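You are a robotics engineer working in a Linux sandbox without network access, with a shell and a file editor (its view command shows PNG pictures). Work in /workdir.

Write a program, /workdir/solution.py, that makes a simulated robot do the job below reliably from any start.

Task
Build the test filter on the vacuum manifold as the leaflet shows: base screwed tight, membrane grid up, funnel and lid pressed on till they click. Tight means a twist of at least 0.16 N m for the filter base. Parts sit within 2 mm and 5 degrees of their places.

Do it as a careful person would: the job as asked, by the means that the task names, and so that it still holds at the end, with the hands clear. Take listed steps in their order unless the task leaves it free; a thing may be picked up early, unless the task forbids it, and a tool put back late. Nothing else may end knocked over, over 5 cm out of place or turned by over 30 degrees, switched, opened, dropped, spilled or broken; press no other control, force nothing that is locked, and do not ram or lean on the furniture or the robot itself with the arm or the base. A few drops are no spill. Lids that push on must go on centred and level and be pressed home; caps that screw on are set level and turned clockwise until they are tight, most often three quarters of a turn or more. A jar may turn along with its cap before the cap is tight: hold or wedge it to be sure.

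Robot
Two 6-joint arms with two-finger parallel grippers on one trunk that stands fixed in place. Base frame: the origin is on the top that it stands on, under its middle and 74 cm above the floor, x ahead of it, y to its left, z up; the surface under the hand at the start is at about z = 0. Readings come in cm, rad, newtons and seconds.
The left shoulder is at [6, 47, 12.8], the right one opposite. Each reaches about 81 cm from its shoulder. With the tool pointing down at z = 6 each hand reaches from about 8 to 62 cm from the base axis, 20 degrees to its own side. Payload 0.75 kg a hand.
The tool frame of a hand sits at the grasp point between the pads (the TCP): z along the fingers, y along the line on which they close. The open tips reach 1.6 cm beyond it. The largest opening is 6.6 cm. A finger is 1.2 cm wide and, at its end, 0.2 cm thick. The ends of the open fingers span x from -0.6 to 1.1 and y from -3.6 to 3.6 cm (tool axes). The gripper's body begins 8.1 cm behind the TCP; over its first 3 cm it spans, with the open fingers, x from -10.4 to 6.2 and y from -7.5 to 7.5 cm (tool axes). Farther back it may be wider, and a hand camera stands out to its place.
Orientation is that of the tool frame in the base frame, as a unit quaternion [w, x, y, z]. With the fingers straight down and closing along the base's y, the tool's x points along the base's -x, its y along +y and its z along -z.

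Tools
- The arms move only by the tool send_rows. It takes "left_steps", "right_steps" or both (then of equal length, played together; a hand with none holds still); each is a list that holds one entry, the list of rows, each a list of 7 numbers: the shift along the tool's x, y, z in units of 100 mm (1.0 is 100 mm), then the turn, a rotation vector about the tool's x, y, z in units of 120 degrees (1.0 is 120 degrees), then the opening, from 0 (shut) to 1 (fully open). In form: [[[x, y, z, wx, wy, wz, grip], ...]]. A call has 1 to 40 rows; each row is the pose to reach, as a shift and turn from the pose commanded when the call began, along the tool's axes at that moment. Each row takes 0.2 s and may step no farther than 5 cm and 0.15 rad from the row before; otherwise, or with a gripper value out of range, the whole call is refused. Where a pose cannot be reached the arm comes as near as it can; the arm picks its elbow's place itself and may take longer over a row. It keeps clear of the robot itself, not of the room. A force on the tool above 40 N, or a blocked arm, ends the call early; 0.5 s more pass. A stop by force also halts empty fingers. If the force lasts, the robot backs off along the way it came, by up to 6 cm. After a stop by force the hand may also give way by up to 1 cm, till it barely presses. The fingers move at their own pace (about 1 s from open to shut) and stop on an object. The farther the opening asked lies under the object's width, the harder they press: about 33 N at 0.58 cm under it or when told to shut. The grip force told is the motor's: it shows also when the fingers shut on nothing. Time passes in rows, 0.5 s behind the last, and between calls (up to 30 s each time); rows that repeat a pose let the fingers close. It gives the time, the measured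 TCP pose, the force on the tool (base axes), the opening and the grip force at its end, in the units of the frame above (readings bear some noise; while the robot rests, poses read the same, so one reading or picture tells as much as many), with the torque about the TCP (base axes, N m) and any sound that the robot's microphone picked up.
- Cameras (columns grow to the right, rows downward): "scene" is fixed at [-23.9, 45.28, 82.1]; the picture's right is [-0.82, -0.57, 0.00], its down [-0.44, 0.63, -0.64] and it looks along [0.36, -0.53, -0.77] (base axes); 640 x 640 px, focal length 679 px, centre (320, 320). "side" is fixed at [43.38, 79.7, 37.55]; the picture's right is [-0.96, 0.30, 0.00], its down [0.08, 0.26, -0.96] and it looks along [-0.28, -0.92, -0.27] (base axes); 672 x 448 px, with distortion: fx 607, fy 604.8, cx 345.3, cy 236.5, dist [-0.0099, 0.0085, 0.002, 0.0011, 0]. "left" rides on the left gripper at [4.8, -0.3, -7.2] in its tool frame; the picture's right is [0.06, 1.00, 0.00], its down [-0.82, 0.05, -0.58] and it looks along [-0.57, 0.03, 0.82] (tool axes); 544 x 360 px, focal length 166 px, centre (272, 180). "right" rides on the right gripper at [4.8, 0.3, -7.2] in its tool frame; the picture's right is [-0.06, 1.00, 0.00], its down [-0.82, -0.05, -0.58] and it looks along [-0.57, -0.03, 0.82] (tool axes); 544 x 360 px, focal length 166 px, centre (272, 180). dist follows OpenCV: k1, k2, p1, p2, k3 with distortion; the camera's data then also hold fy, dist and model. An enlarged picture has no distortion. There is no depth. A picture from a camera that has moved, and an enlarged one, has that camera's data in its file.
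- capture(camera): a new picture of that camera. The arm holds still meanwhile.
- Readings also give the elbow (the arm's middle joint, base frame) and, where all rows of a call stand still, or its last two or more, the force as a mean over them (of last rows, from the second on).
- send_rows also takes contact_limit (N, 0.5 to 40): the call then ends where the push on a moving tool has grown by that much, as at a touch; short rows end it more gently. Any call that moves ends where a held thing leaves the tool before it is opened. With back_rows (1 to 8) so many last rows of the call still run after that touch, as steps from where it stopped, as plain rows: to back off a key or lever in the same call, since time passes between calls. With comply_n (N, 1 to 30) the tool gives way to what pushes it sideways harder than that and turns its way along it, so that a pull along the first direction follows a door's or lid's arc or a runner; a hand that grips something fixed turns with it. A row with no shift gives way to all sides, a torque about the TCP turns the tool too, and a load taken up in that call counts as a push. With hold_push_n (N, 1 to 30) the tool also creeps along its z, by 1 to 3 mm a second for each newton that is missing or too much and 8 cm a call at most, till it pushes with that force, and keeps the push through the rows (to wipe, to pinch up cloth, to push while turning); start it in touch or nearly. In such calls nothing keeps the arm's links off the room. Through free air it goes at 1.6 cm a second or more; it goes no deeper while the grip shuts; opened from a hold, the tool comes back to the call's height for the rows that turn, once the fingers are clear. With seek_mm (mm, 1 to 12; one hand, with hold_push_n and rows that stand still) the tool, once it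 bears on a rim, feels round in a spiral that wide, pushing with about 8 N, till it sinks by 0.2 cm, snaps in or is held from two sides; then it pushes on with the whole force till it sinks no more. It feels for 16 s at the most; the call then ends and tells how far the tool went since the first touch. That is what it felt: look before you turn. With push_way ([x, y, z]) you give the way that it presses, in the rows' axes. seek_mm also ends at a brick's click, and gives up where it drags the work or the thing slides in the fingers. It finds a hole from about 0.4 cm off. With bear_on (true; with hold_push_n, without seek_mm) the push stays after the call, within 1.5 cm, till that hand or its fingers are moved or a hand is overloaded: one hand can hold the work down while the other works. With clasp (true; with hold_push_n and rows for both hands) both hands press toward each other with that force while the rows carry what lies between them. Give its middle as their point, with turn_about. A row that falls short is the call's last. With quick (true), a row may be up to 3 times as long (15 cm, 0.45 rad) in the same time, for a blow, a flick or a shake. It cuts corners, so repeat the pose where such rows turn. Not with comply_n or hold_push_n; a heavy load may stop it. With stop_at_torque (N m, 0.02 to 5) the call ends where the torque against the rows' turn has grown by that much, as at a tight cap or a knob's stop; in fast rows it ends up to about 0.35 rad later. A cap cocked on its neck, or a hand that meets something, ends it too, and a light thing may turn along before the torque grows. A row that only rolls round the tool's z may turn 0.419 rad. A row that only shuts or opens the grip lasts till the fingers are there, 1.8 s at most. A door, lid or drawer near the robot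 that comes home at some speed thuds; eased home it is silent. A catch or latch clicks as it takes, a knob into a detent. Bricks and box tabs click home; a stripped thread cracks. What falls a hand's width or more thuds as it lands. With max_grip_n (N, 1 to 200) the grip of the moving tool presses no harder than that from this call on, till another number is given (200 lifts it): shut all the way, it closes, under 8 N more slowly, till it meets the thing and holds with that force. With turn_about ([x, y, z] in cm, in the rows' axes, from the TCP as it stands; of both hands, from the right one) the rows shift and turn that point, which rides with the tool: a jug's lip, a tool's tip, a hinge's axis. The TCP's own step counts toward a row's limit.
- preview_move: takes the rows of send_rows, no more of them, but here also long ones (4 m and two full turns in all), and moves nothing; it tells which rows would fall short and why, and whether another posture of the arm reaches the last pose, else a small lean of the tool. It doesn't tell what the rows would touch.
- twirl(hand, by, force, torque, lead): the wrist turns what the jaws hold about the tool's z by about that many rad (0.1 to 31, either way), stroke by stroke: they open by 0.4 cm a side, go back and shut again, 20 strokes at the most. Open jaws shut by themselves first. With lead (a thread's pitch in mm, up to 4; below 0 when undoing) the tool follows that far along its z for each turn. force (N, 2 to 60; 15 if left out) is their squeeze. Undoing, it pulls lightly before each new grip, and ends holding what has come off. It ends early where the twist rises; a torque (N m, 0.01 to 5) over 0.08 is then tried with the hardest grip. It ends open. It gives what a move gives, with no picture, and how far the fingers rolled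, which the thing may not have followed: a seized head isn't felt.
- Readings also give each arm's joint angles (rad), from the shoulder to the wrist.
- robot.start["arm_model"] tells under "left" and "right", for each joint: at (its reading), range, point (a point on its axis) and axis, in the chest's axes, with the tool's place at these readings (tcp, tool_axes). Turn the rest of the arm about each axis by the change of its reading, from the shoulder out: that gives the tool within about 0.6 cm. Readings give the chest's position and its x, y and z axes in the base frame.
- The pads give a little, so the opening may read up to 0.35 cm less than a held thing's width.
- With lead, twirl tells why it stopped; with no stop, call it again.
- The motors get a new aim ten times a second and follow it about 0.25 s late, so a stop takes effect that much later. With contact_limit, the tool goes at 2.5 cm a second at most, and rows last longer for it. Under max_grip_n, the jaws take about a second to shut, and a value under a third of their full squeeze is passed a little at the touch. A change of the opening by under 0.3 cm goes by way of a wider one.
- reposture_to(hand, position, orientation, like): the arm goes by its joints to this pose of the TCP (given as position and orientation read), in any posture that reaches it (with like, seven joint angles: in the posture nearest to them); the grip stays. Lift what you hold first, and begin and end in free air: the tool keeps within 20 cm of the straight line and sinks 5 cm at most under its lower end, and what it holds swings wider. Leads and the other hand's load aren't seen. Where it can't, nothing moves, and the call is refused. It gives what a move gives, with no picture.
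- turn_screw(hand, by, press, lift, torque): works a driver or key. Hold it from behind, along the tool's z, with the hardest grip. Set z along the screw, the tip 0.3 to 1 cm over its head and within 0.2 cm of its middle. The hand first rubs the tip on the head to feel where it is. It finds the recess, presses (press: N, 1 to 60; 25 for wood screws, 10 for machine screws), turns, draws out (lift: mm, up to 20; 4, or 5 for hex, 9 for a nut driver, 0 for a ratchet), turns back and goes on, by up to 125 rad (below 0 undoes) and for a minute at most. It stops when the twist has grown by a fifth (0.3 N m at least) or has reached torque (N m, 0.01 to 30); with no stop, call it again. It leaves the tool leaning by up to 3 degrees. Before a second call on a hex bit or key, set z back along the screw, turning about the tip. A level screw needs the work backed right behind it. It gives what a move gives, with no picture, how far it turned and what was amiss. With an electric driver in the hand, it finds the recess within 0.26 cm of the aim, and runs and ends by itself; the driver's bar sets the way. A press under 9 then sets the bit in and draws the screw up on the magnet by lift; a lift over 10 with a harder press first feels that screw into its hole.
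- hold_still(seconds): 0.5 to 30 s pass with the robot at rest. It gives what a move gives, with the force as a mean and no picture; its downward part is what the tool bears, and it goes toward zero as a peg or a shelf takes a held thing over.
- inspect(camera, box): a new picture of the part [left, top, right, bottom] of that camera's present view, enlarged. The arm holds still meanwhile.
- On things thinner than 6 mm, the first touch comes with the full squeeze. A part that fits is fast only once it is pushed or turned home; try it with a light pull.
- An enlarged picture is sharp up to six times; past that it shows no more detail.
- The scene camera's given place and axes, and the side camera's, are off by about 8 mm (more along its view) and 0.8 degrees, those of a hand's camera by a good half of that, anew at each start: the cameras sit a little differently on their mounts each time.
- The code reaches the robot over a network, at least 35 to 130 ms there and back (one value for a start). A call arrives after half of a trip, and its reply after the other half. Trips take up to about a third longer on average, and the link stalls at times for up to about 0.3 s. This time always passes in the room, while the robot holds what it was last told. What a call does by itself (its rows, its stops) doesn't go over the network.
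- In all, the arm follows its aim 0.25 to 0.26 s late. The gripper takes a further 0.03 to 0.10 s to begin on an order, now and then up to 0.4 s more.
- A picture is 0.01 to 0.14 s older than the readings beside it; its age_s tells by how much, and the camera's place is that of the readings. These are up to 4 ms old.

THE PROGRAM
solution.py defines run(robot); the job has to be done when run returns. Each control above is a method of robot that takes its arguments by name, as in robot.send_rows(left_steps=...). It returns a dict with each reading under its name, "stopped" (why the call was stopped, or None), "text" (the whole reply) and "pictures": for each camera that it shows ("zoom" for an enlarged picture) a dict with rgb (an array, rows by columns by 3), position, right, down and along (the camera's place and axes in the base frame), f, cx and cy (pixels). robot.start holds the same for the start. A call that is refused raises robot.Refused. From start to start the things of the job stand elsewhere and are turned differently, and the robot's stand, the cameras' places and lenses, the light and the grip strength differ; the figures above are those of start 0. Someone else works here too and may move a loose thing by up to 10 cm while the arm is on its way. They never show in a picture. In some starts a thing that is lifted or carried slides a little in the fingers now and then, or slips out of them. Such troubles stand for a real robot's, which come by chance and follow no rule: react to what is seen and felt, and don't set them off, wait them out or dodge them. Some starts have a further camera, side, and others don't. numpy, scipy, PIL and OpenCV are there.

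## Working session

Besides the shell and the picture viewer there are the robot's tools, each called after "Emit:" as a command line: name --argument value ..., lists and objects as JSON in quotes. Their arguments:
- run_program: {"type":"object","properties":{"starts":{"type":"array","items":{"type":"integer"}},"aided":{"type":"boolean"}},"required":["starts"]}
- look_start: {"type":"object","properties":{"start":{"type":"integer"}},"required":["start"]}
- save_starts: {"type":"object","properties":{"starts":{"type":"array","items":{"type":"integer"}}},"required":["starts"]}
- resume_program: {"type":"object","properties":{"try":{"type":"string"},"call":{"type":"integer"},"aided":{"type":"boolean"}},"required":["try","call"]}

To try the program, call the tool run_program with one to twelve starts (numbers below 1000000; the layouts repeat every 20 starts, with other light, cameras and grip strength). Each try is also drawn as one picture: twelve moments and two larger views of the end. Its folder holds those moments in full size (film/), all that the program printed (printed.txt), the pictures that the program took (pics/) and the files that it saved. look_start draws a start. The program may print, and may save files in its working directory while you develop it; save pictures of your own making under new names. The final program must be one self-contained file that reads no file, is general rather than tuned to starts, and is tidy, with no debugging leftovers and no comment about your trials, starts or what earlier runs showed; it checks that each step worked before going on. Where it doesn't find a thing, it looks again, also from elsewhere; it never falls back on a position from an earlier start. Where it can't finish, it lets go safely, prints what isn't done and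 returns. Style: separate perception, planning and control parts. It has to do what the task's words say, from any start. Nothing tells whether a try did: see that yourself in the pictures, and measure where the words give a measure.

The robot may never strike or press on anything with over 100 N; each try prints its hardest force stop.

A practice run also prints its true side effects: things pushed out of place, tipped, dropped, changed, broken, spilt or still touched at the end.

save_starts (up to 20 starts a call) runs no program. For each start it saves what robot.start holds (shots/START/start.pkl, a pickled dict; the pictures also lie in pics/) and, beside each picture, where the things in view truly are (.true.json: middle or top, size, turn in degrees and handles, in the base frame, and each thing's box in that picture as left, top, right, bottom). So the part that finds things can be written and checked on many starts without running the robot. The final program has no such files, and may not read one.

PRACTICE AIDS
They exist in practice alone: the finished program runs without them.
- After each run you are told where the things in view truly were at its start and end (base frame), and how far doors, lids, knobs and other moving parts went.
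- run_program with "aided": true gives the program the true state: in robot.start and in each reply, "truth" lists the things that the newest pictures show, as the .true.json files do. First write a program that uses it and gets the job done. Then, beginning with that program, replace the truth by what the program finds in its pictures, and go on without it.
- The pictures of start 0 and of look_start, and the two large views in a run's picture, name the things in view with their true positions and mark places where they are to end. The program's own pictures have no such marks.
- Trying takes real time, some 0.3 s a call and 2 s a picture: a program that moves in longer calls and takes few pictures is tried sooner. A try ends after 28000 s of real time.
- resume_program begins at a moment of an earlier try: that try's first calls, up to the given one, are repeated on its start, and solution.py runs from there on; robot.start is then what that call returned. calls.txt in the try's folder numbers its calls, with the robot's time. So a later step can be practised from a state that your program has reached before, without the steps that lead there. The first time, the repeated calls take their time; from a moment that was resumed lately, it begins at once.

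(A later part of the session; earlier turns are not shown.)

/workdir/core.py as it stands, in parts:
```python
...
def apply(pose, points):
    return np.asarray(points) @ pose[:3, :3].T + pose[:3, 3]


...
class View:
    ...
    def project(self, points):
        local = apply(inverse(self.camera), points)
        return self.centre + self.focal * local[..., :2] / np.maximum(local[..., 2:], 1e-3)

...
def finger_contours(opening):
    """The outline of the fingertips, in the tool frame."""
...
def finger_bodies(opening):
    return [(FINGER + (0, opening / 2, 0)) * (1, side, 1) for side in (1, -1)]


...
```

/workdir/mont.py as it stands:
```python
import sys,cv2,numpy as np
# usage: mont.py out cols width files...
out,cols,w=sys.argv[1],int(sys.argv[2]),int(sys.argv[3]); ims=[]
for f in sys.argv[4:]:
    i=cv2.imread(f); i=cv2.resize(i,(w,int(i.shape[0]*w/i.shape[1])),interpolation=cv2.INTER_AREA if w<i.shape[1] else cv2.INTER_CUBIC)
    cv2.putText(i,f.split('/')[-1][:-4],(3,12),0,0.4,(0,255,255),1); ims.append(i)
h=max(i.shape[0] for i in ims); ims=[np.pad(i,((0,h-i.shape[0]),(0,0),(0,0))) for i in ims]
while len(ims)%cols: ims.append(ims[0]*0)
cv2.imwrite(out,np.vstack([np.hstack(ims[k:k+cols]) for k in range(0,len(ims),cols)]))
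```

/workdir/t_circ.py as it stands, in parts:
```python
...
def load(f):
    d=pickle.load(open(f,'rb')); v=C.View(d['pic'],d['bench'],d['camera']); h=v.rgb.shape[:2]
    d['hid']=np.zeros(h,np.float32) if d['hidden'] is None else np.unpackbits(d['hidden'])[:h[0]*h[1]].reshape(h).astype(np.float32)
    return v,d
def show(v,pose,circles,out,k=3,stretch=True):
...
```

```bash
cd /workdir/runs; python3 ../mont.py ../tmp/m.jpg 2 800 018_start4/f009*.jpg 018_start4/f010*.jpg 018_start7/f026*.jpg 018_start2/f023*.jpg $(ls 018_start14/f*funnel_measure_hold.jpg | sed -n 2p) $(ls 018_start14/f*funnel_find_on_stack.jpg | head -1); grep -a "funnel" 018_start14/log.txt | cut -c1-150 | head -40
```

```text
[11] seen {'base': [26.4, -24.4], 'lid': [24.0, 10.0], 'ring': [20.4, -41.6], 'funnel': [13.6, 23.2], 'disc': [12.0, 5.6]}
[11] seen {'base': [26.4, -24.4], 'lid': [24.0, 10.0], 'ring': [20.4, -41.6], 'funnel': [13.6, 23.2], 'disc': [12.0, 5.6]}
[12] seen {'base': [26.4, -24.0], 'lid': [24.0, 10.0], 'ring': [20.4, -41.6], 'funnel': [13.6, 23.2], 'disc': [12.0, 5.6]}
[185] seen {'lid': [24.0, 10.0], 'ring': [20.4, -41.6], 'funnel': [13.6, 23.2], 'disc': [11.6, 6.0]}
[280] seen {'lid': [24.0, 10.0], 'ring': [20.4, -41.6], 'funnel': [13.6, 23.2]}
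[340] ===== filter funnel T[11.9, 24.0] z0.0 tilt0 yaw-71.0
[341] seen {'lid': [24.0, 10.0], 'funnel': [13.6, 23.2]}
[347] seen {'lid': [22.1, 10.7], 'funnel': [11.4, 24.4]}
[347] ===== filter funnel T[11.9, 24.0] z0.0 tilt0 yaw-71.0
[348] seen {'funnel': [13.6, 23.2]}
[352] seen {'lid': [22.1, 10.7], 'funnel': [11.6, 24.2]}
[353]    f084_funnel_pick_up sup 0.78 n 181 pos [11.21 23.98  0.12] d [-0.39 -0.22  0.12] tilt [-0.1  1.2] T[11.9, 24.0] z0.0 tilt0 yaw-71.0
[355]    f085_funnel_aim sup 0.83 n 195 pos [11.33 24.05  0.06] d [ 0.12  0.07 -0.06] tilt [0.  1.3] T[11.9, 24.0] z0.0 tilt0 yaw-71.0
[359]    f086_funnel_aim sup 0.80 n 187 pos [11.35 24.06 -0.  ] d [ 0.02  0.02 -0.06] tilt [0.2 1.3] T[11.9, 24.0] z0.0 tilt0 yaw-71.0
[365]    f087_funnel_aim sup 0.83 n 193 pos [11.47 24.06 -0.01] d [ 0.11 -0.   -0.  ] tilt [0.1 1.2] T[11.9, 24.0] z0.0 tilt0 yaw-71.0
[370]    f088_funnel_aim sup 0.72 n 168 pos [11.52 24.1  -0.02] d [ 0.06  0.04 -0.01] tilt [-0.1  1.1] T[11.9, 24.0] z0.0 tilt0 yaw-71.0
[376]    f089_funnel_measure_hold sup 0.70 n 164 pos [11.5  24.05  1.76] d [-0.04 -0.06  0.04] tilt [0.4 0.9] T[11.9, 24.0] z1.7 tilt1 yaw-70.0
[379]    f090_funnel_measure_hold sup 0.31 n 73 pos [9.72 7.66 3.78] d [-0.08  0.13 -0.2 ] tilt [-1.  -0.5] T[9.9, 7.4] z3.1 tilt2 yaw-92.0
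[380] ===== filter funnel T[9.9, 7.3] z3.1 tilt2 yaw-92.0
[383]    f091_funnel_measure_hold sup 0.30 n 70 pos [9.52 7.67 2.93] d [-0.02  0.15 -0.23] tilt [0.5 0.3] T[9.7, 7.3] z2.2 tilt3 yaw-92.0
[384] ===== filter funnel T[9.7, 7.3] z2.1 tilt3 yaw-92.0
[387]    f092_funnel_measure_hold sup 0.35 n 83 pos [9.38 7.6  2.78] d [-0.04  0.16 -0.22] tilt [0.8 0.3] T[9.6, 7.2] z2.1 tilt3 yaw-92.0
[388] ===== filter funnel T[9.6, 7.2] z2.1 tilt3 yaw-92.0
[391]    f093_funnel_measure_hold sup 0.30 n 72 pos [9.37 7.45 2.78] d [-0.06  0.12 -0.22] tilt [-0.1 -0.6] T[9.6, 7.1] z2.1 tilt3 yaw-92.0
[392] ===== filter funnel T[9.6, 7.2] z2.1 tilt3 yaw-92.0
[395]    f094_funnel_measure_hold sup 0.40 n 95 pos [9.45 7.75 2.75] d [-0.04  0.22 -0.23] tilt [1.5 1.3] T[9.7, 7.3] z2.0 tilt3 yaw-92.0
[413] seen {'lid': [24.0, 10.0], 'funnel': [11.6, 6.4]}
[419] seen {'funnel': [10.5, 6.8]}
[420]    f095_funnel_pick_up sup 0.84 n 198 pos [10.86  6.8   0.6 ] d [0.36 0.05 0.6 ] tilt [-1.2 -3.1] T[9.7, 7.1] z0.0 tilt0 yaw-93.0
[422]    f096_funnel_aim sup 0.87 n 208 pos [10.72  6.93  0.63] d [-0.14  0.13  0.04] tilt [-1.1 -3.4] T[9.7, 7.1] z0.0 tilt0 yaw-93.0
[424]    f097_funnel_aim sup 0.85 n 202 pos [10.63  6.95  0.58] d [-0.09  0.02 -0.05] tilt [-1.  -3.1] T[9.7, 7.1] z0.0 tilt0 yaw-93.0
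[431]    f098_funnel_aim sup 0.86 n 206 pos [10.49  7.03  0.53] d [-0.13  0.08 -0.05] tilt [-0.9 -3.1] T[9.7, 7.1] z0.0 tilt0 yaw-93.0
[435]    f099_funnel_aim sup 0.86 n 205 pos [10.48  7.01  0.55] d [-0.01 -0.02  0.02] tilt [-0.9 -3.1] T[9.7, 7.1] z0.0 tilt0 yaw-93.0
[445]    f100_funnel_aim sup 0.79 n 190 pos [10.36  7.09  0.53] d [-0.12  0.08 -0.01] tilt [-0.6 -3.2] T[9.7, 7.1] z0.0 tilt0 yaw-93.0
[447]    f101_funnel_aim sup 0.79 n 190 pos [10.36  7.09  0.54] d [-0.01 -0.01  0.  ] tilt [-0.6 -3.1] T[9.7, 7.1] z0.0 tilt0 yaw-93.0
[449]    f102_funnel_aim sup 0.80 n 191 pos [10.32  7.09  0.48] d [-0.03  0.   -0.06] tilt [-0.5 -3.2] T[9.7, 7.1] z0.0 tilt0 yaw-93.0
[454]    f103_funnel_measure_hold sup 0.81 n 193 pos [10.42  6.9   2.09] d [ 0.11 -0.03  0.09] tilt [-1.3 -3.2] T[9.7, 7.0] z1.5 tilt1 yaw-93.0
[458]    f105_funnel_measure_hold sup 0.62 n 146 pos [18.13 -5.   14.33] d [ 0.11 -0.07 -0.41] tilt [-2.5 -3. ] T[17.4, -4.7] z13.9 tilt1 yaw-178.0
[464]    f107_funnel_measure_hold sup 0.69 n 163 pos [18.76 -5.42 13.4 ] d [-0.01 -0.   -0.02] tilt [-1.3 -3. ] T[18.1, -5.2] z13.1 tilt0 yaw-179.0
[467]    f109_funnel_measure_hold sup 0.68 n 162 pos [18.78 -5.32 13.32] d [-0.01  0.02  0.01] tilt [-1.  -3.1] T[18.1, -5.1] z13.0 tilt1 yaw-179.0
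```

View /workdir/tmp/m.jpg

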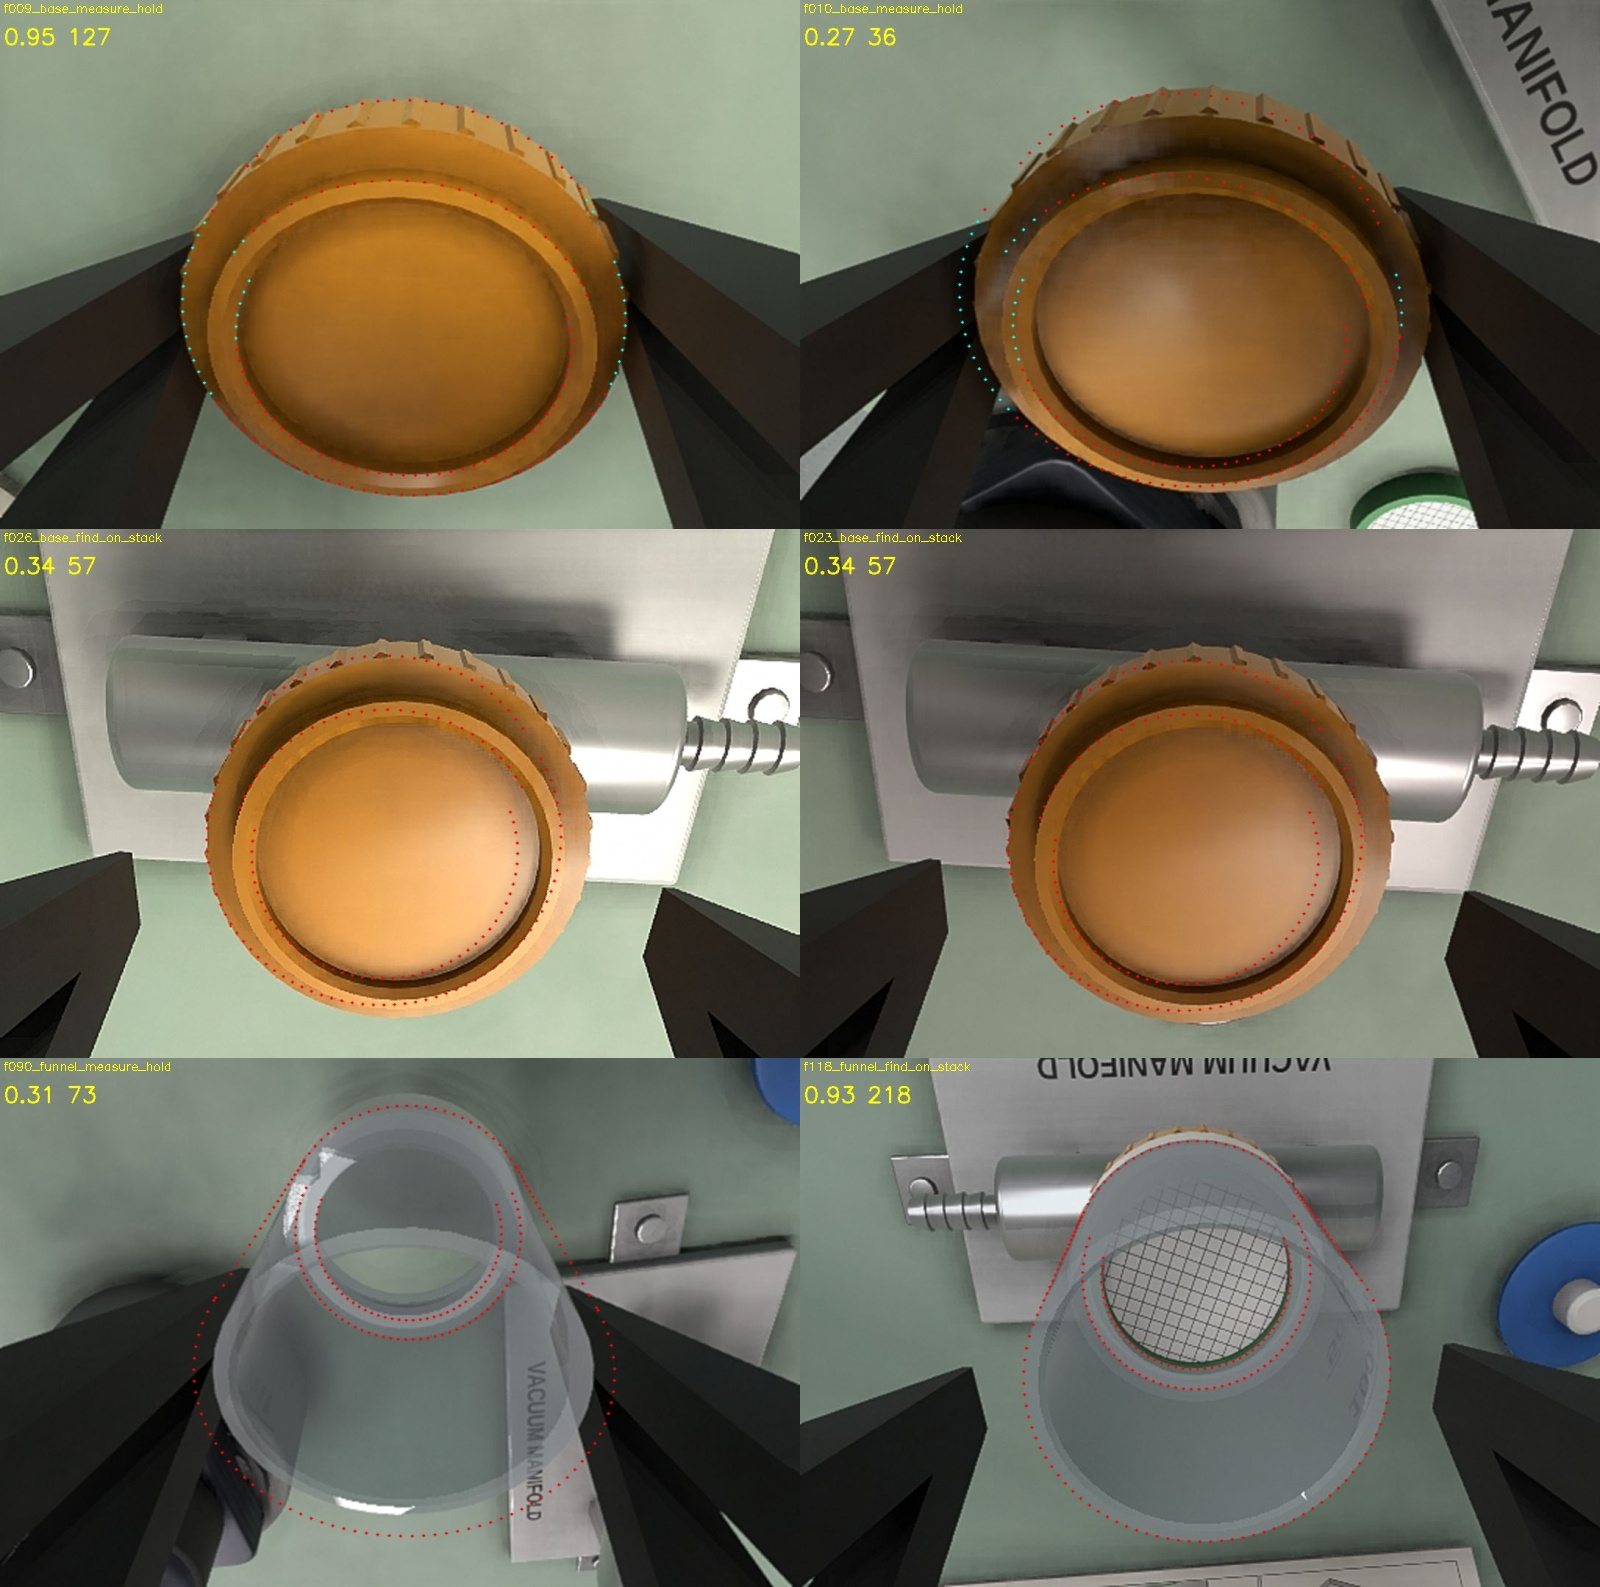

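```bash
cd /workdir; cat t_rims.py; python3 - <<'E'
from t_circ import *
import glob
fs=['runs/018_start0/f057_disc_aim.pk','runs/018_start0/f058_disc_measure_hold.pk',sorted(glob.glob('runs/018_start11/f*disc_find_on_stack.pk'))[0],'runs/018_start9/f047_disc_pick_up.pk']
for i,f in enumerate(fs):
    v,d=load(f); show(v,d['pose'],[(2.1,.9),(2.1,0.1),(1.95,1.0)] if 0 else [],f'tmp/d{i}.jpg',k=2)
E
python3 mont.py tmp/m.jpg 2 1000 tmp/d[0-3].jpg
```

```text
"""bundle-calibrates the rims of a part over saved fits"""
import sys,glob,dataclasses as D,numpy as np,core as C
from t_circ import load,show
from bundle import bundle
def calibrate(files,rims,free,rounds=4,shift=.5,tilt=.1,mask=1):
    items=[]
    for f in files:
        v,d=load(f); items.append([v,d['pose'],d['hid']*mask])
    x0=[q for r in rims for q in(r.radius,r.height)]; sx=[q for f in free for q in f]
    mk=lambda x:[D.replace(r,radius=x[2*i],height=x[2*i+1]) for i,r in enumerate(rims)]
    x,poses,sup=bundle(items,lambda x:(lambda eye:C.rim_contours(mk(x),eye)),x0,sx,shift,tilt,0,rounds)
    per=np.zeros((len(rims),2))
    for (v,_,h),P in zip(items,poses):
        eye=C.apply(C.inverse(P),v.camera[:3,3])
        for c in C.rim_contours(mk(x),eye):
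            for i in [i for i,r in enumerate(mk(x)) if abs(np.hypot(*c.points[0,:2])-r.radius)<1e-6 and np.all(abs(c.points[:,2]-r.height)<1e-6) and c.channel==r.channel][:1]:
                p,n,e,st,vis=C.find_edges(v,c,P,2.5,h); er=((e-v.project(p))*n).sum(1); per[i]+=((vis&(st>.2)&(abs(er)<1.5)).sum(),vis.sum())
    for r,p in zip(mk(x),per): print('  Rim(%.3f, %.3f, %r, %r, %d, %s)'%(r.radius,r.height,r.side,r.channel,r.inside,r.outline),'%.2f'%(p[0]/max(p[1],1)))
    return mk(x),items,poses,sup
```

View /workdir/tmp/m.jpg

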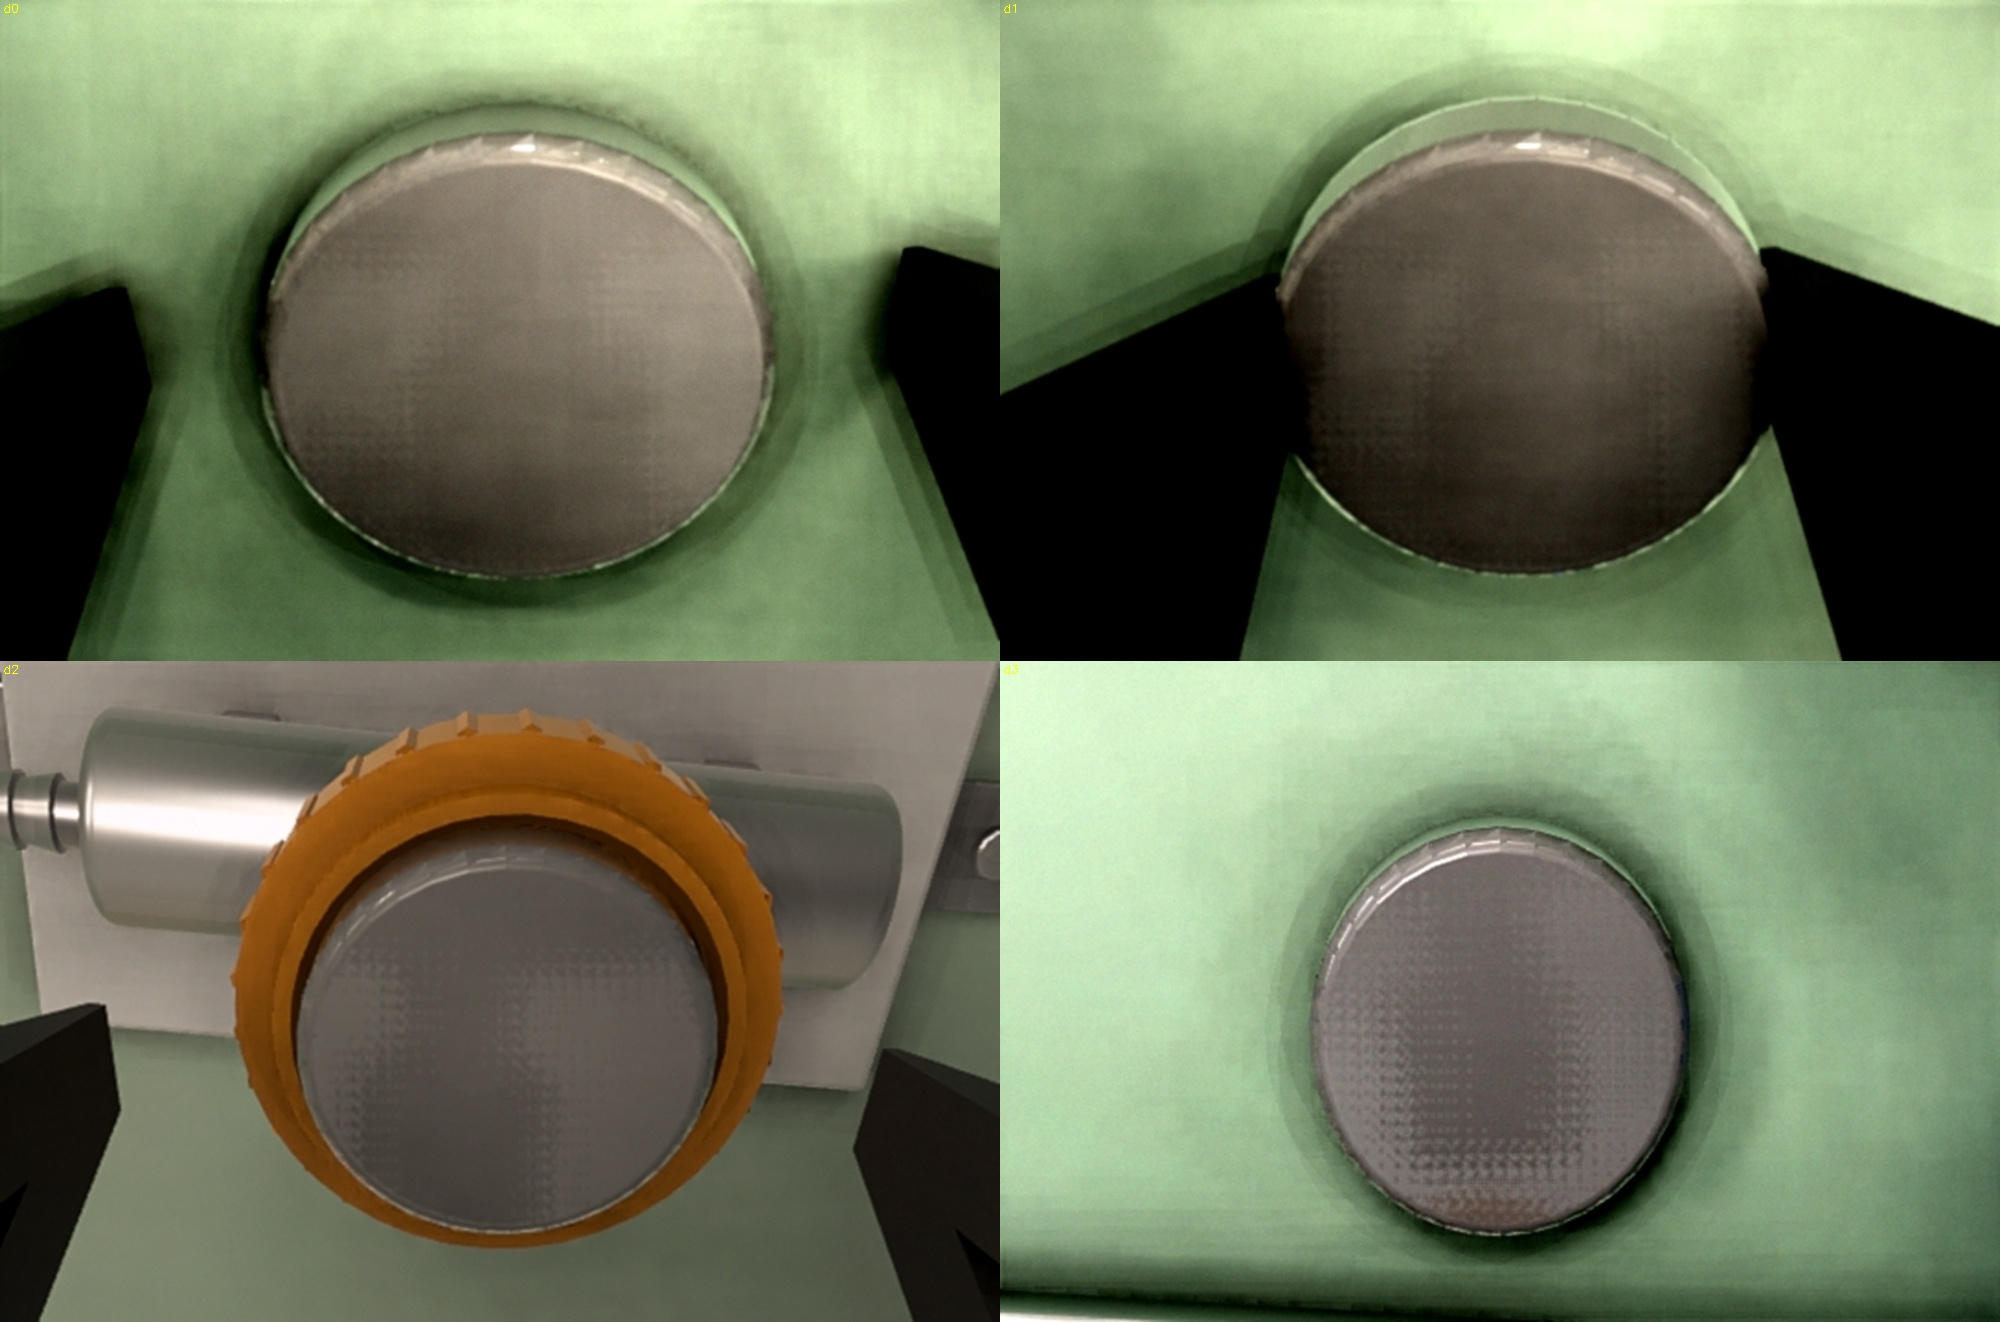

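```bash
cd /workdir; for s in 0 5 6 3 14 11; do echo == $s; awk '/===== support/{f=1} /===== membrane/{f=0} f' runs/018_start$s/log.txt | grep -a -B7 -m2 "   hold" | grep -av "f0.._" | cut -c1-130| tail -7; done; awk -F'[][]' '$2>=318 && $2<=333' runs/018_start0/log.txt | cut -c1-150
```

```text
== 0
[231]       . l 1 [31.39, 22.17, 3.62] [-1.1, 0.5, -6.9] [-0.15, -0.22, 0.0] 4.05
[231]    settle 3 err mm [-0.1  0.2 -2.9] deg 0.8
[232]    hold [0.15 0.04 1.98] [ 0.8 -0.6] 4.05
[232] put_down
[234]       . l 16 [8.51, 8.87, 5.94] [-0.7, 10.3, -0.7] [-0.2, 0.03, 0.08] 4.05
[234] over left [8. 9. 0.] yaw -102 lean 1 2 calls
[235]    hold [0.14 0.04 1.96] [ 0.9 -0.5] 4.05
== 5
[257]       . l 2 [1.25, 8.91, 3.56] [-0.7, -1.1, -6.3] [-0.02, -0.03, -0.02] 4.02
[258]       . l 1 [1.23, 8.87, 4.01] [-0.1, 1.4, -7.1] [-0.29, -0.03, -0.05] 4.02
[258]    settle 4 err mm [-0.2  0.7 -2. ] deg 1.0
[259]    hold [0.06 0.01 1.79] [0.6 0.8] 4.02
[259] set_on
[261]       . l 18 [17.57, 5.41, 17.56] [-3.5, 10.6, -3.7] [-0.13, -0.09, -0.04] 4.02
[263]    hold [0.05 0.01 1.8 ] [0.9 1.1] 4.02
== 6
[298]       . r 2 [7.52, 9.86, 2.58] [0.2, -16.9, -2.1] [0.23, 0.04, 0.03] 4.02
[299]       . r 2 [7.5, 9.98, 3.42] [-0.5, -16.7, -2.7] [0.26, -0.04, 0.04] 4.02
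[299]    settle 2 err mm [-0.4 -0.4 -5. ] deg 0.6
[300]    hold [ 0.05 -0.01  2.06] [0.5 0.1] 4.02
[300] set_on
[302]       . r 18 [18.24, -5.0, 15.69] [2.9, 10.6, 2.7] [-0.25, 0.0, 0.03] 4.02
[304]    hold [ 0.07 -0.01  2.02] [ 1.  -0.1] 4.02
== 3
[375]       . l 2 [31.05, 12.5, 2.56] [-1.7, 0.5, -8.1] [-0.23, -0.15, 0.04] 4.0
[376]       . l 1 [31.26, 12.39, 3.49] [1.1, -1.7, -5.4] [-0.11, -0.01, 0.03] 4.0
[376]    settle 4 err mm [ 0.7  0.  -1.5] deg 0.7
[377]    hold [0.06 0.07 1.95] [ 0.2 -0.2] 4.0
[377] set_on
[379]       . l 20 [18.43, 5.37, 17.66] [0.7, -2.8, 4.2] [0.19, 0.17, 0.01] 4.0
[381]    hold [0.06 0.03 1.9 ] [ 0.7 -0.2] 4.0
== 14
[225]       . r 2 [10.62, 6.54, 3.43] [0.6, 2.5, -4.8] [0.12, -0.09, 0.02] 4.04
[226]       . r 1 [10.57, 6.56, 4.12] [0.3, 2.4, -4.8] [0.23, -0.09, -0.02] 4.04
[226]    settle 3 err mm [-0.5 -0.4 -2.4] deg 0.7
[227]    hold [-0.    0.01  2.08] [ 0.7 -0.2] 4.04
[227] set_on
[229]       . r 29 [18.08, -5.22, 17.23] [2.6, 9.7, 2.1] [-0.15, 0.06, 0.01] 4.04
[231]    hold [ 0.1 -0.   2. ] [ 1.2 -0.2] 4.04
== 11
[257]       . l 2 [1.65, 24.04, 3.06] [-0.8, -0.7, -7.7] [-0.22, -0.03, 0.0] 4.04
[258]       . l 1 [1.6, 24.11, 3.82] [0.5, -0.6, -7.7] [-0.23, 0.07, -0.03] 4.04
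[258]    settle 4 err mm [ 0.5 -0.1 -2.3] deg 0.5
[259]    hold [-0.2   0.04  2.05] [ 1.4 -0.3] 4.04
[259] set_on
[261]       . l 23 [16.6, 4.21, 17.23] [-2.9, 9.9, -4.0] [-0.21, -0.11, 0.0] 4.04
[263]    hold [-0.16  0.03  1.98] [ 1.7 -0.3] 4.04
[318]    f062_disc_measure_hold sup 0.57 n 30 pos [17.41 -4.54 12.1 ] d [ 0.    0.   -0.01] tilt [2.  0.8] T[17.8, -5.1] z12.2 tilt1 yaw-56.0
[318]    hold [0.17 0.01 1.82] [-0.   0.4] 4.0
[319]    f063_manifold_measure_seat sup 1.00 n 102 pos [17.39 -4.05 -0.09] d [ 0.03 -0.08 -0.03] tilt [2.2 0.4] 
[320]       . r 1 [17.63, -4.71, 13.41] [-0.5, 2.4, 3.6] [-0.3, 0.02, 0.02] 4.0
[321]       . r 1 [17.69, -4.63, 13.18] [0.0, 1.0, 4.3] [-0.28, 0.06, -0.04] 4.0
[321]    settle 2 err mm [ 0.3 -0.3  0.8] deg 0.3
[322]    f064_disc_measure_hold sup 0.63 n 33 pos [17.45 -4.53 11.38] d [-0.05  0.02  0.02] tilt [2.1 0.6] T[17.9, -5.1] z11.4 tilt1 yaw-56.0
[322]    hold [ 0.22 -0.01  1.77] [0.1 0.4] 4.0
[323]    f065_manifold_measure_seat sup 1.00 n 98 pos [17.39 -4.05 -0.08] d [ 0. -0.  0.] tilt [2.2 0.4] 
[324]       . r 1 [17.74, -4.52, 12.93] [1.0, 3.3, 11.5] [-0.54, 0.18, -0.01] 4.0
[325]       . r 1 [17.74, -4.53, 12.92] [1.0, 3.8, 11.7] [-0.5, 0.2, 0.05] 4.0
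[326]       . r 1 [17.75, -4.53, 12.92] [0.5, 3.4, 13.8] [-0.65, 0.2, 0.04] 4.0
[327]       . r 1 [17.74, -4.53, 12.91] [0.5, 1.6, 18.2] [-0.82, 0.21, -0.04] 4.03
[328]       . r 1 [17.73, -4.53, 12.93] [0.5, 2.3, 20.0] [-0.82, 0.23, -0.05] 4.03
[328]    settle 5 err mm [0.3 0.1 3.3] deg 0.5
[329]    f066_disc_measure_hold sup 0.42 n 22 pos [17.33 -4.44 11.27] d [-0.18  0.01  0.12] tilt [ 2.5 -0.8] T[18.0, -5.0] z11.1 tilt1 yaw-57.0
[329]    hold [ 0.41 -0.    1.59] [0.9 0.6] 4.03
[330]    f067_manifold_measure_seat sup 1.00 n 100 pos [17.39 -4.06 -0.1 ] d [-0.   -0.01 -0.02] tilt [2.2 0.4] 
[330] misfit [0.06 0.13 0.66] [-0.3  1.2] T[18.0, -5.0] z11.1 tilt1 yaw-57.0
[331] CALL  {'hold_push_n': 3}   [17.71, -4.6, 12.92] [1.0, 1.0, 14.7] [-0.68, 0.25, -0.04] 3.99
[332]    f068_disc_measure_hold sup 0.58 n 31 pos [17.25 -4.52 11.38] d [-0.05  0.    0.05] tilt [ 2.3 -1.2] T[18.0, -5.1] z11.1 tilt1 yaw-56.0
[332]    hold [0.46 0.02 1.52] [1.3 0.4] 3.99
[333]    f069_manifold_measure_seat sup 1.00 n 101 pos [17.4  -4.06 -0.07] d [0.01 0.01 0.03] tilt [2.2 0.4] 
[333] misfit [-0.03  0.23  0.75] [-0.1  1.5] T[18.0, -5.1] z11.1 tilt1 yaw-56.0
[333] !!! set_on it has not entered its seat
[333] recover
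```

```bash
cd /workdir; awk -F'[][]' '$2>=284 && $2<=306' runs/018_start0/log.txt | cut -c1-150; python3 - <<'E'
from t_circ import *
import glob
fs=['runs/018_start0/f057_disc_aim.pk','runs/018_start0/f058_disc_measure_hold.pk','runs/018_start5/f047_disc_measure_hold.pk','runs/018_start11/f047_disc_measure_hold.pk']
for i,f in enumerate(fs):
    v,d=load(f); img=cv2.resize(np.clip(v.rgb[:,:,::-1]*1.8,0,255).astype(np.uint8),None,fx=2,fy=2,interpolation=cv2.INTER_CUBIC)
    print(d['width'])
    for c in C.finger_contours(d['width']):
        for u in v.project(C.apply(d['tool'],c.points)): cv2.circle(img,tuple(int(x) for x in np.round(((u+.5)*2-.5)*16)),24,(0,0,255),-1,cv2.LINE_AA,4)
    for b in C.finger_bodies(d['width']):
        for u in v.project(C.apply(d['tool'],b[1:4])): cv2.circle(img,tuple(int(x) for x in np.round(((u+.5)*2-.5)*16)),34,(0,255,255),-1,cv2.LINE_AA,4)
    cv2.imwrite(f'tmp/d{i}.jpg',img)
E
python3 mont.py tmp/m.jpg 2 1000 tmp/d[0-3].jpg
```

```text
[284]       . r 1 [7.22, 9.29, 2.41] [0.5, 14.7, -1.2] [-0.29, 0.08, 0.0] 6.59
[285]       . r 1 [7.18, 9.35, 2.38] [0.3, 9.7, 0.8] [-0.27, -0.05, 0.03] 6.59
[286]       . r 1 [7.17, 9.33, 2.2] [0.4, 10.5, 1.5] [-0.31, -0.03, 0.02] 6.59
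[287]       . r 1 [7.13, 9.29, 2.09] [0.1, 8.0, 1.7] [-0.11, 0.06, 0.02] 6.59
[288]       . r 1 [7.11, 9.26, 2.08] [0.2, -7.2, -1.3] [0.28, -0.04, -0.01] 6.59
[289]       . r 1 [7.12, 9.19, 2.21] [0.1, -16.3, -0.6] [0.29, 0.02, -0.04] 6.59
[290]       . r 1 [7.04, 9.23, 2.04] [0.3, -13.1, 0.7] [-0.05, 0.06, -0.03] 6.59
[291]       . r 1 [7.04, 9.26, 1.85] [-0.8, -16.9, -0.3] [-0.02, 0.06, 0.01] 6.59
[291]    settle 10 err mm [-0.6  0.  -0.2] deg 0.2
[292]    f055_disc_aim sup 0.92 n 68 pos [ 7.08  9.31 -0.  ] d [ 0.02 -0.02  0.02] tilt [1.6 1. ] T[7.6, 8.5] z0.0 tilt0 yaw31.0
[293]       . r 1 [7.03, 9.28, 1.84] [0.5, 12.8, 9.5] [-0.37, 0.27, 0.06] 6.58
[294]       . r 1 [7.03, 9.28, 1.84] [-0.2, 13.6, 9.9] [-0.38, 0.34, 0.03] 6.58
[295]       . r 1 [7.04, 9.27, 1.83] [-0.6, 12.6, 7.2] [-0.38, 0.2, 0.08] 6.58
[295]    settle 3 err mm [-0.7  0.1 -0.7] deg 0.1
[296]    f056_disc_aim sup 0.95 n 70 pos [7.08 9.32 0.02] d [0.01 0.01 0.02] tilt [1.7 1. ] T[7.6, 8.5] z0.0 tilt0 yaw31.0
[297]       . r 1 [7.05, 9.26, 1.83] [0.6, 16.8, 8.0] [-0.36, 0.23, 0.08] 6.59
[297]    settle 1 err mm [-0.7 -0.1 -0.9] deg 0.2
[298]    f057_disc_aim sup 0.91 n 67 pos [7.06 9.32 0.02] d [-0.03  0.    0.  ] tilt [1.9 1. ] T[7.6, 8.5] z0.0 tilt0 yaw31.0
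[299]       . r 3 [6.92, 9.2, 1.83] [-0.6, -5.4, 2.3] [0.34, 0.04, -0.07] 4.0
[300]       . r 2 [6.95, 8.87, 2.04] [-0.5, -11.6, -2.8] [0.27, 0.08, -0.05] 4.0
[301]       . r 2 [7.05, 8.96, 2.59] [-0.8, -3.0, -2.4] [-0.05, 0.04, 0.02] 4.0
[302]       . r 2 [7.06, 9.25, 3.6] [-0.5, -7.7, -3.7] [0.27, 0.06, 0.02] 4.0
[302]    settle 3 err mm [ 1.4  0.5 -2.3] deg 0.7
[303]    f058_disc_measure_hold sup 0.87 n 46 pos [7.12 9.35 1.69] d [-0.08  0.   -0.09] tilt [1.3 0.8] T[7.6, 8.5] z1.7 tilt1 yaw31.0
[303]    hold [ 0.13 -0.01  1.88] [0.4 0.3] 4.0
[303] set_on
[305]       . r 21 [17.37, -4.9, 16.35] [2.1, 8.6, 2.4] [-0.29, 0.04, 0.05] 4.0
[306]    f059_manifold_measure_seat sup 1.00 n 109 pos [17.36 -3.96 -0.06] d [0.   0.03 0.03] tilt [2.1 0.3] 
6.59
4.0
4.02
4.04
```

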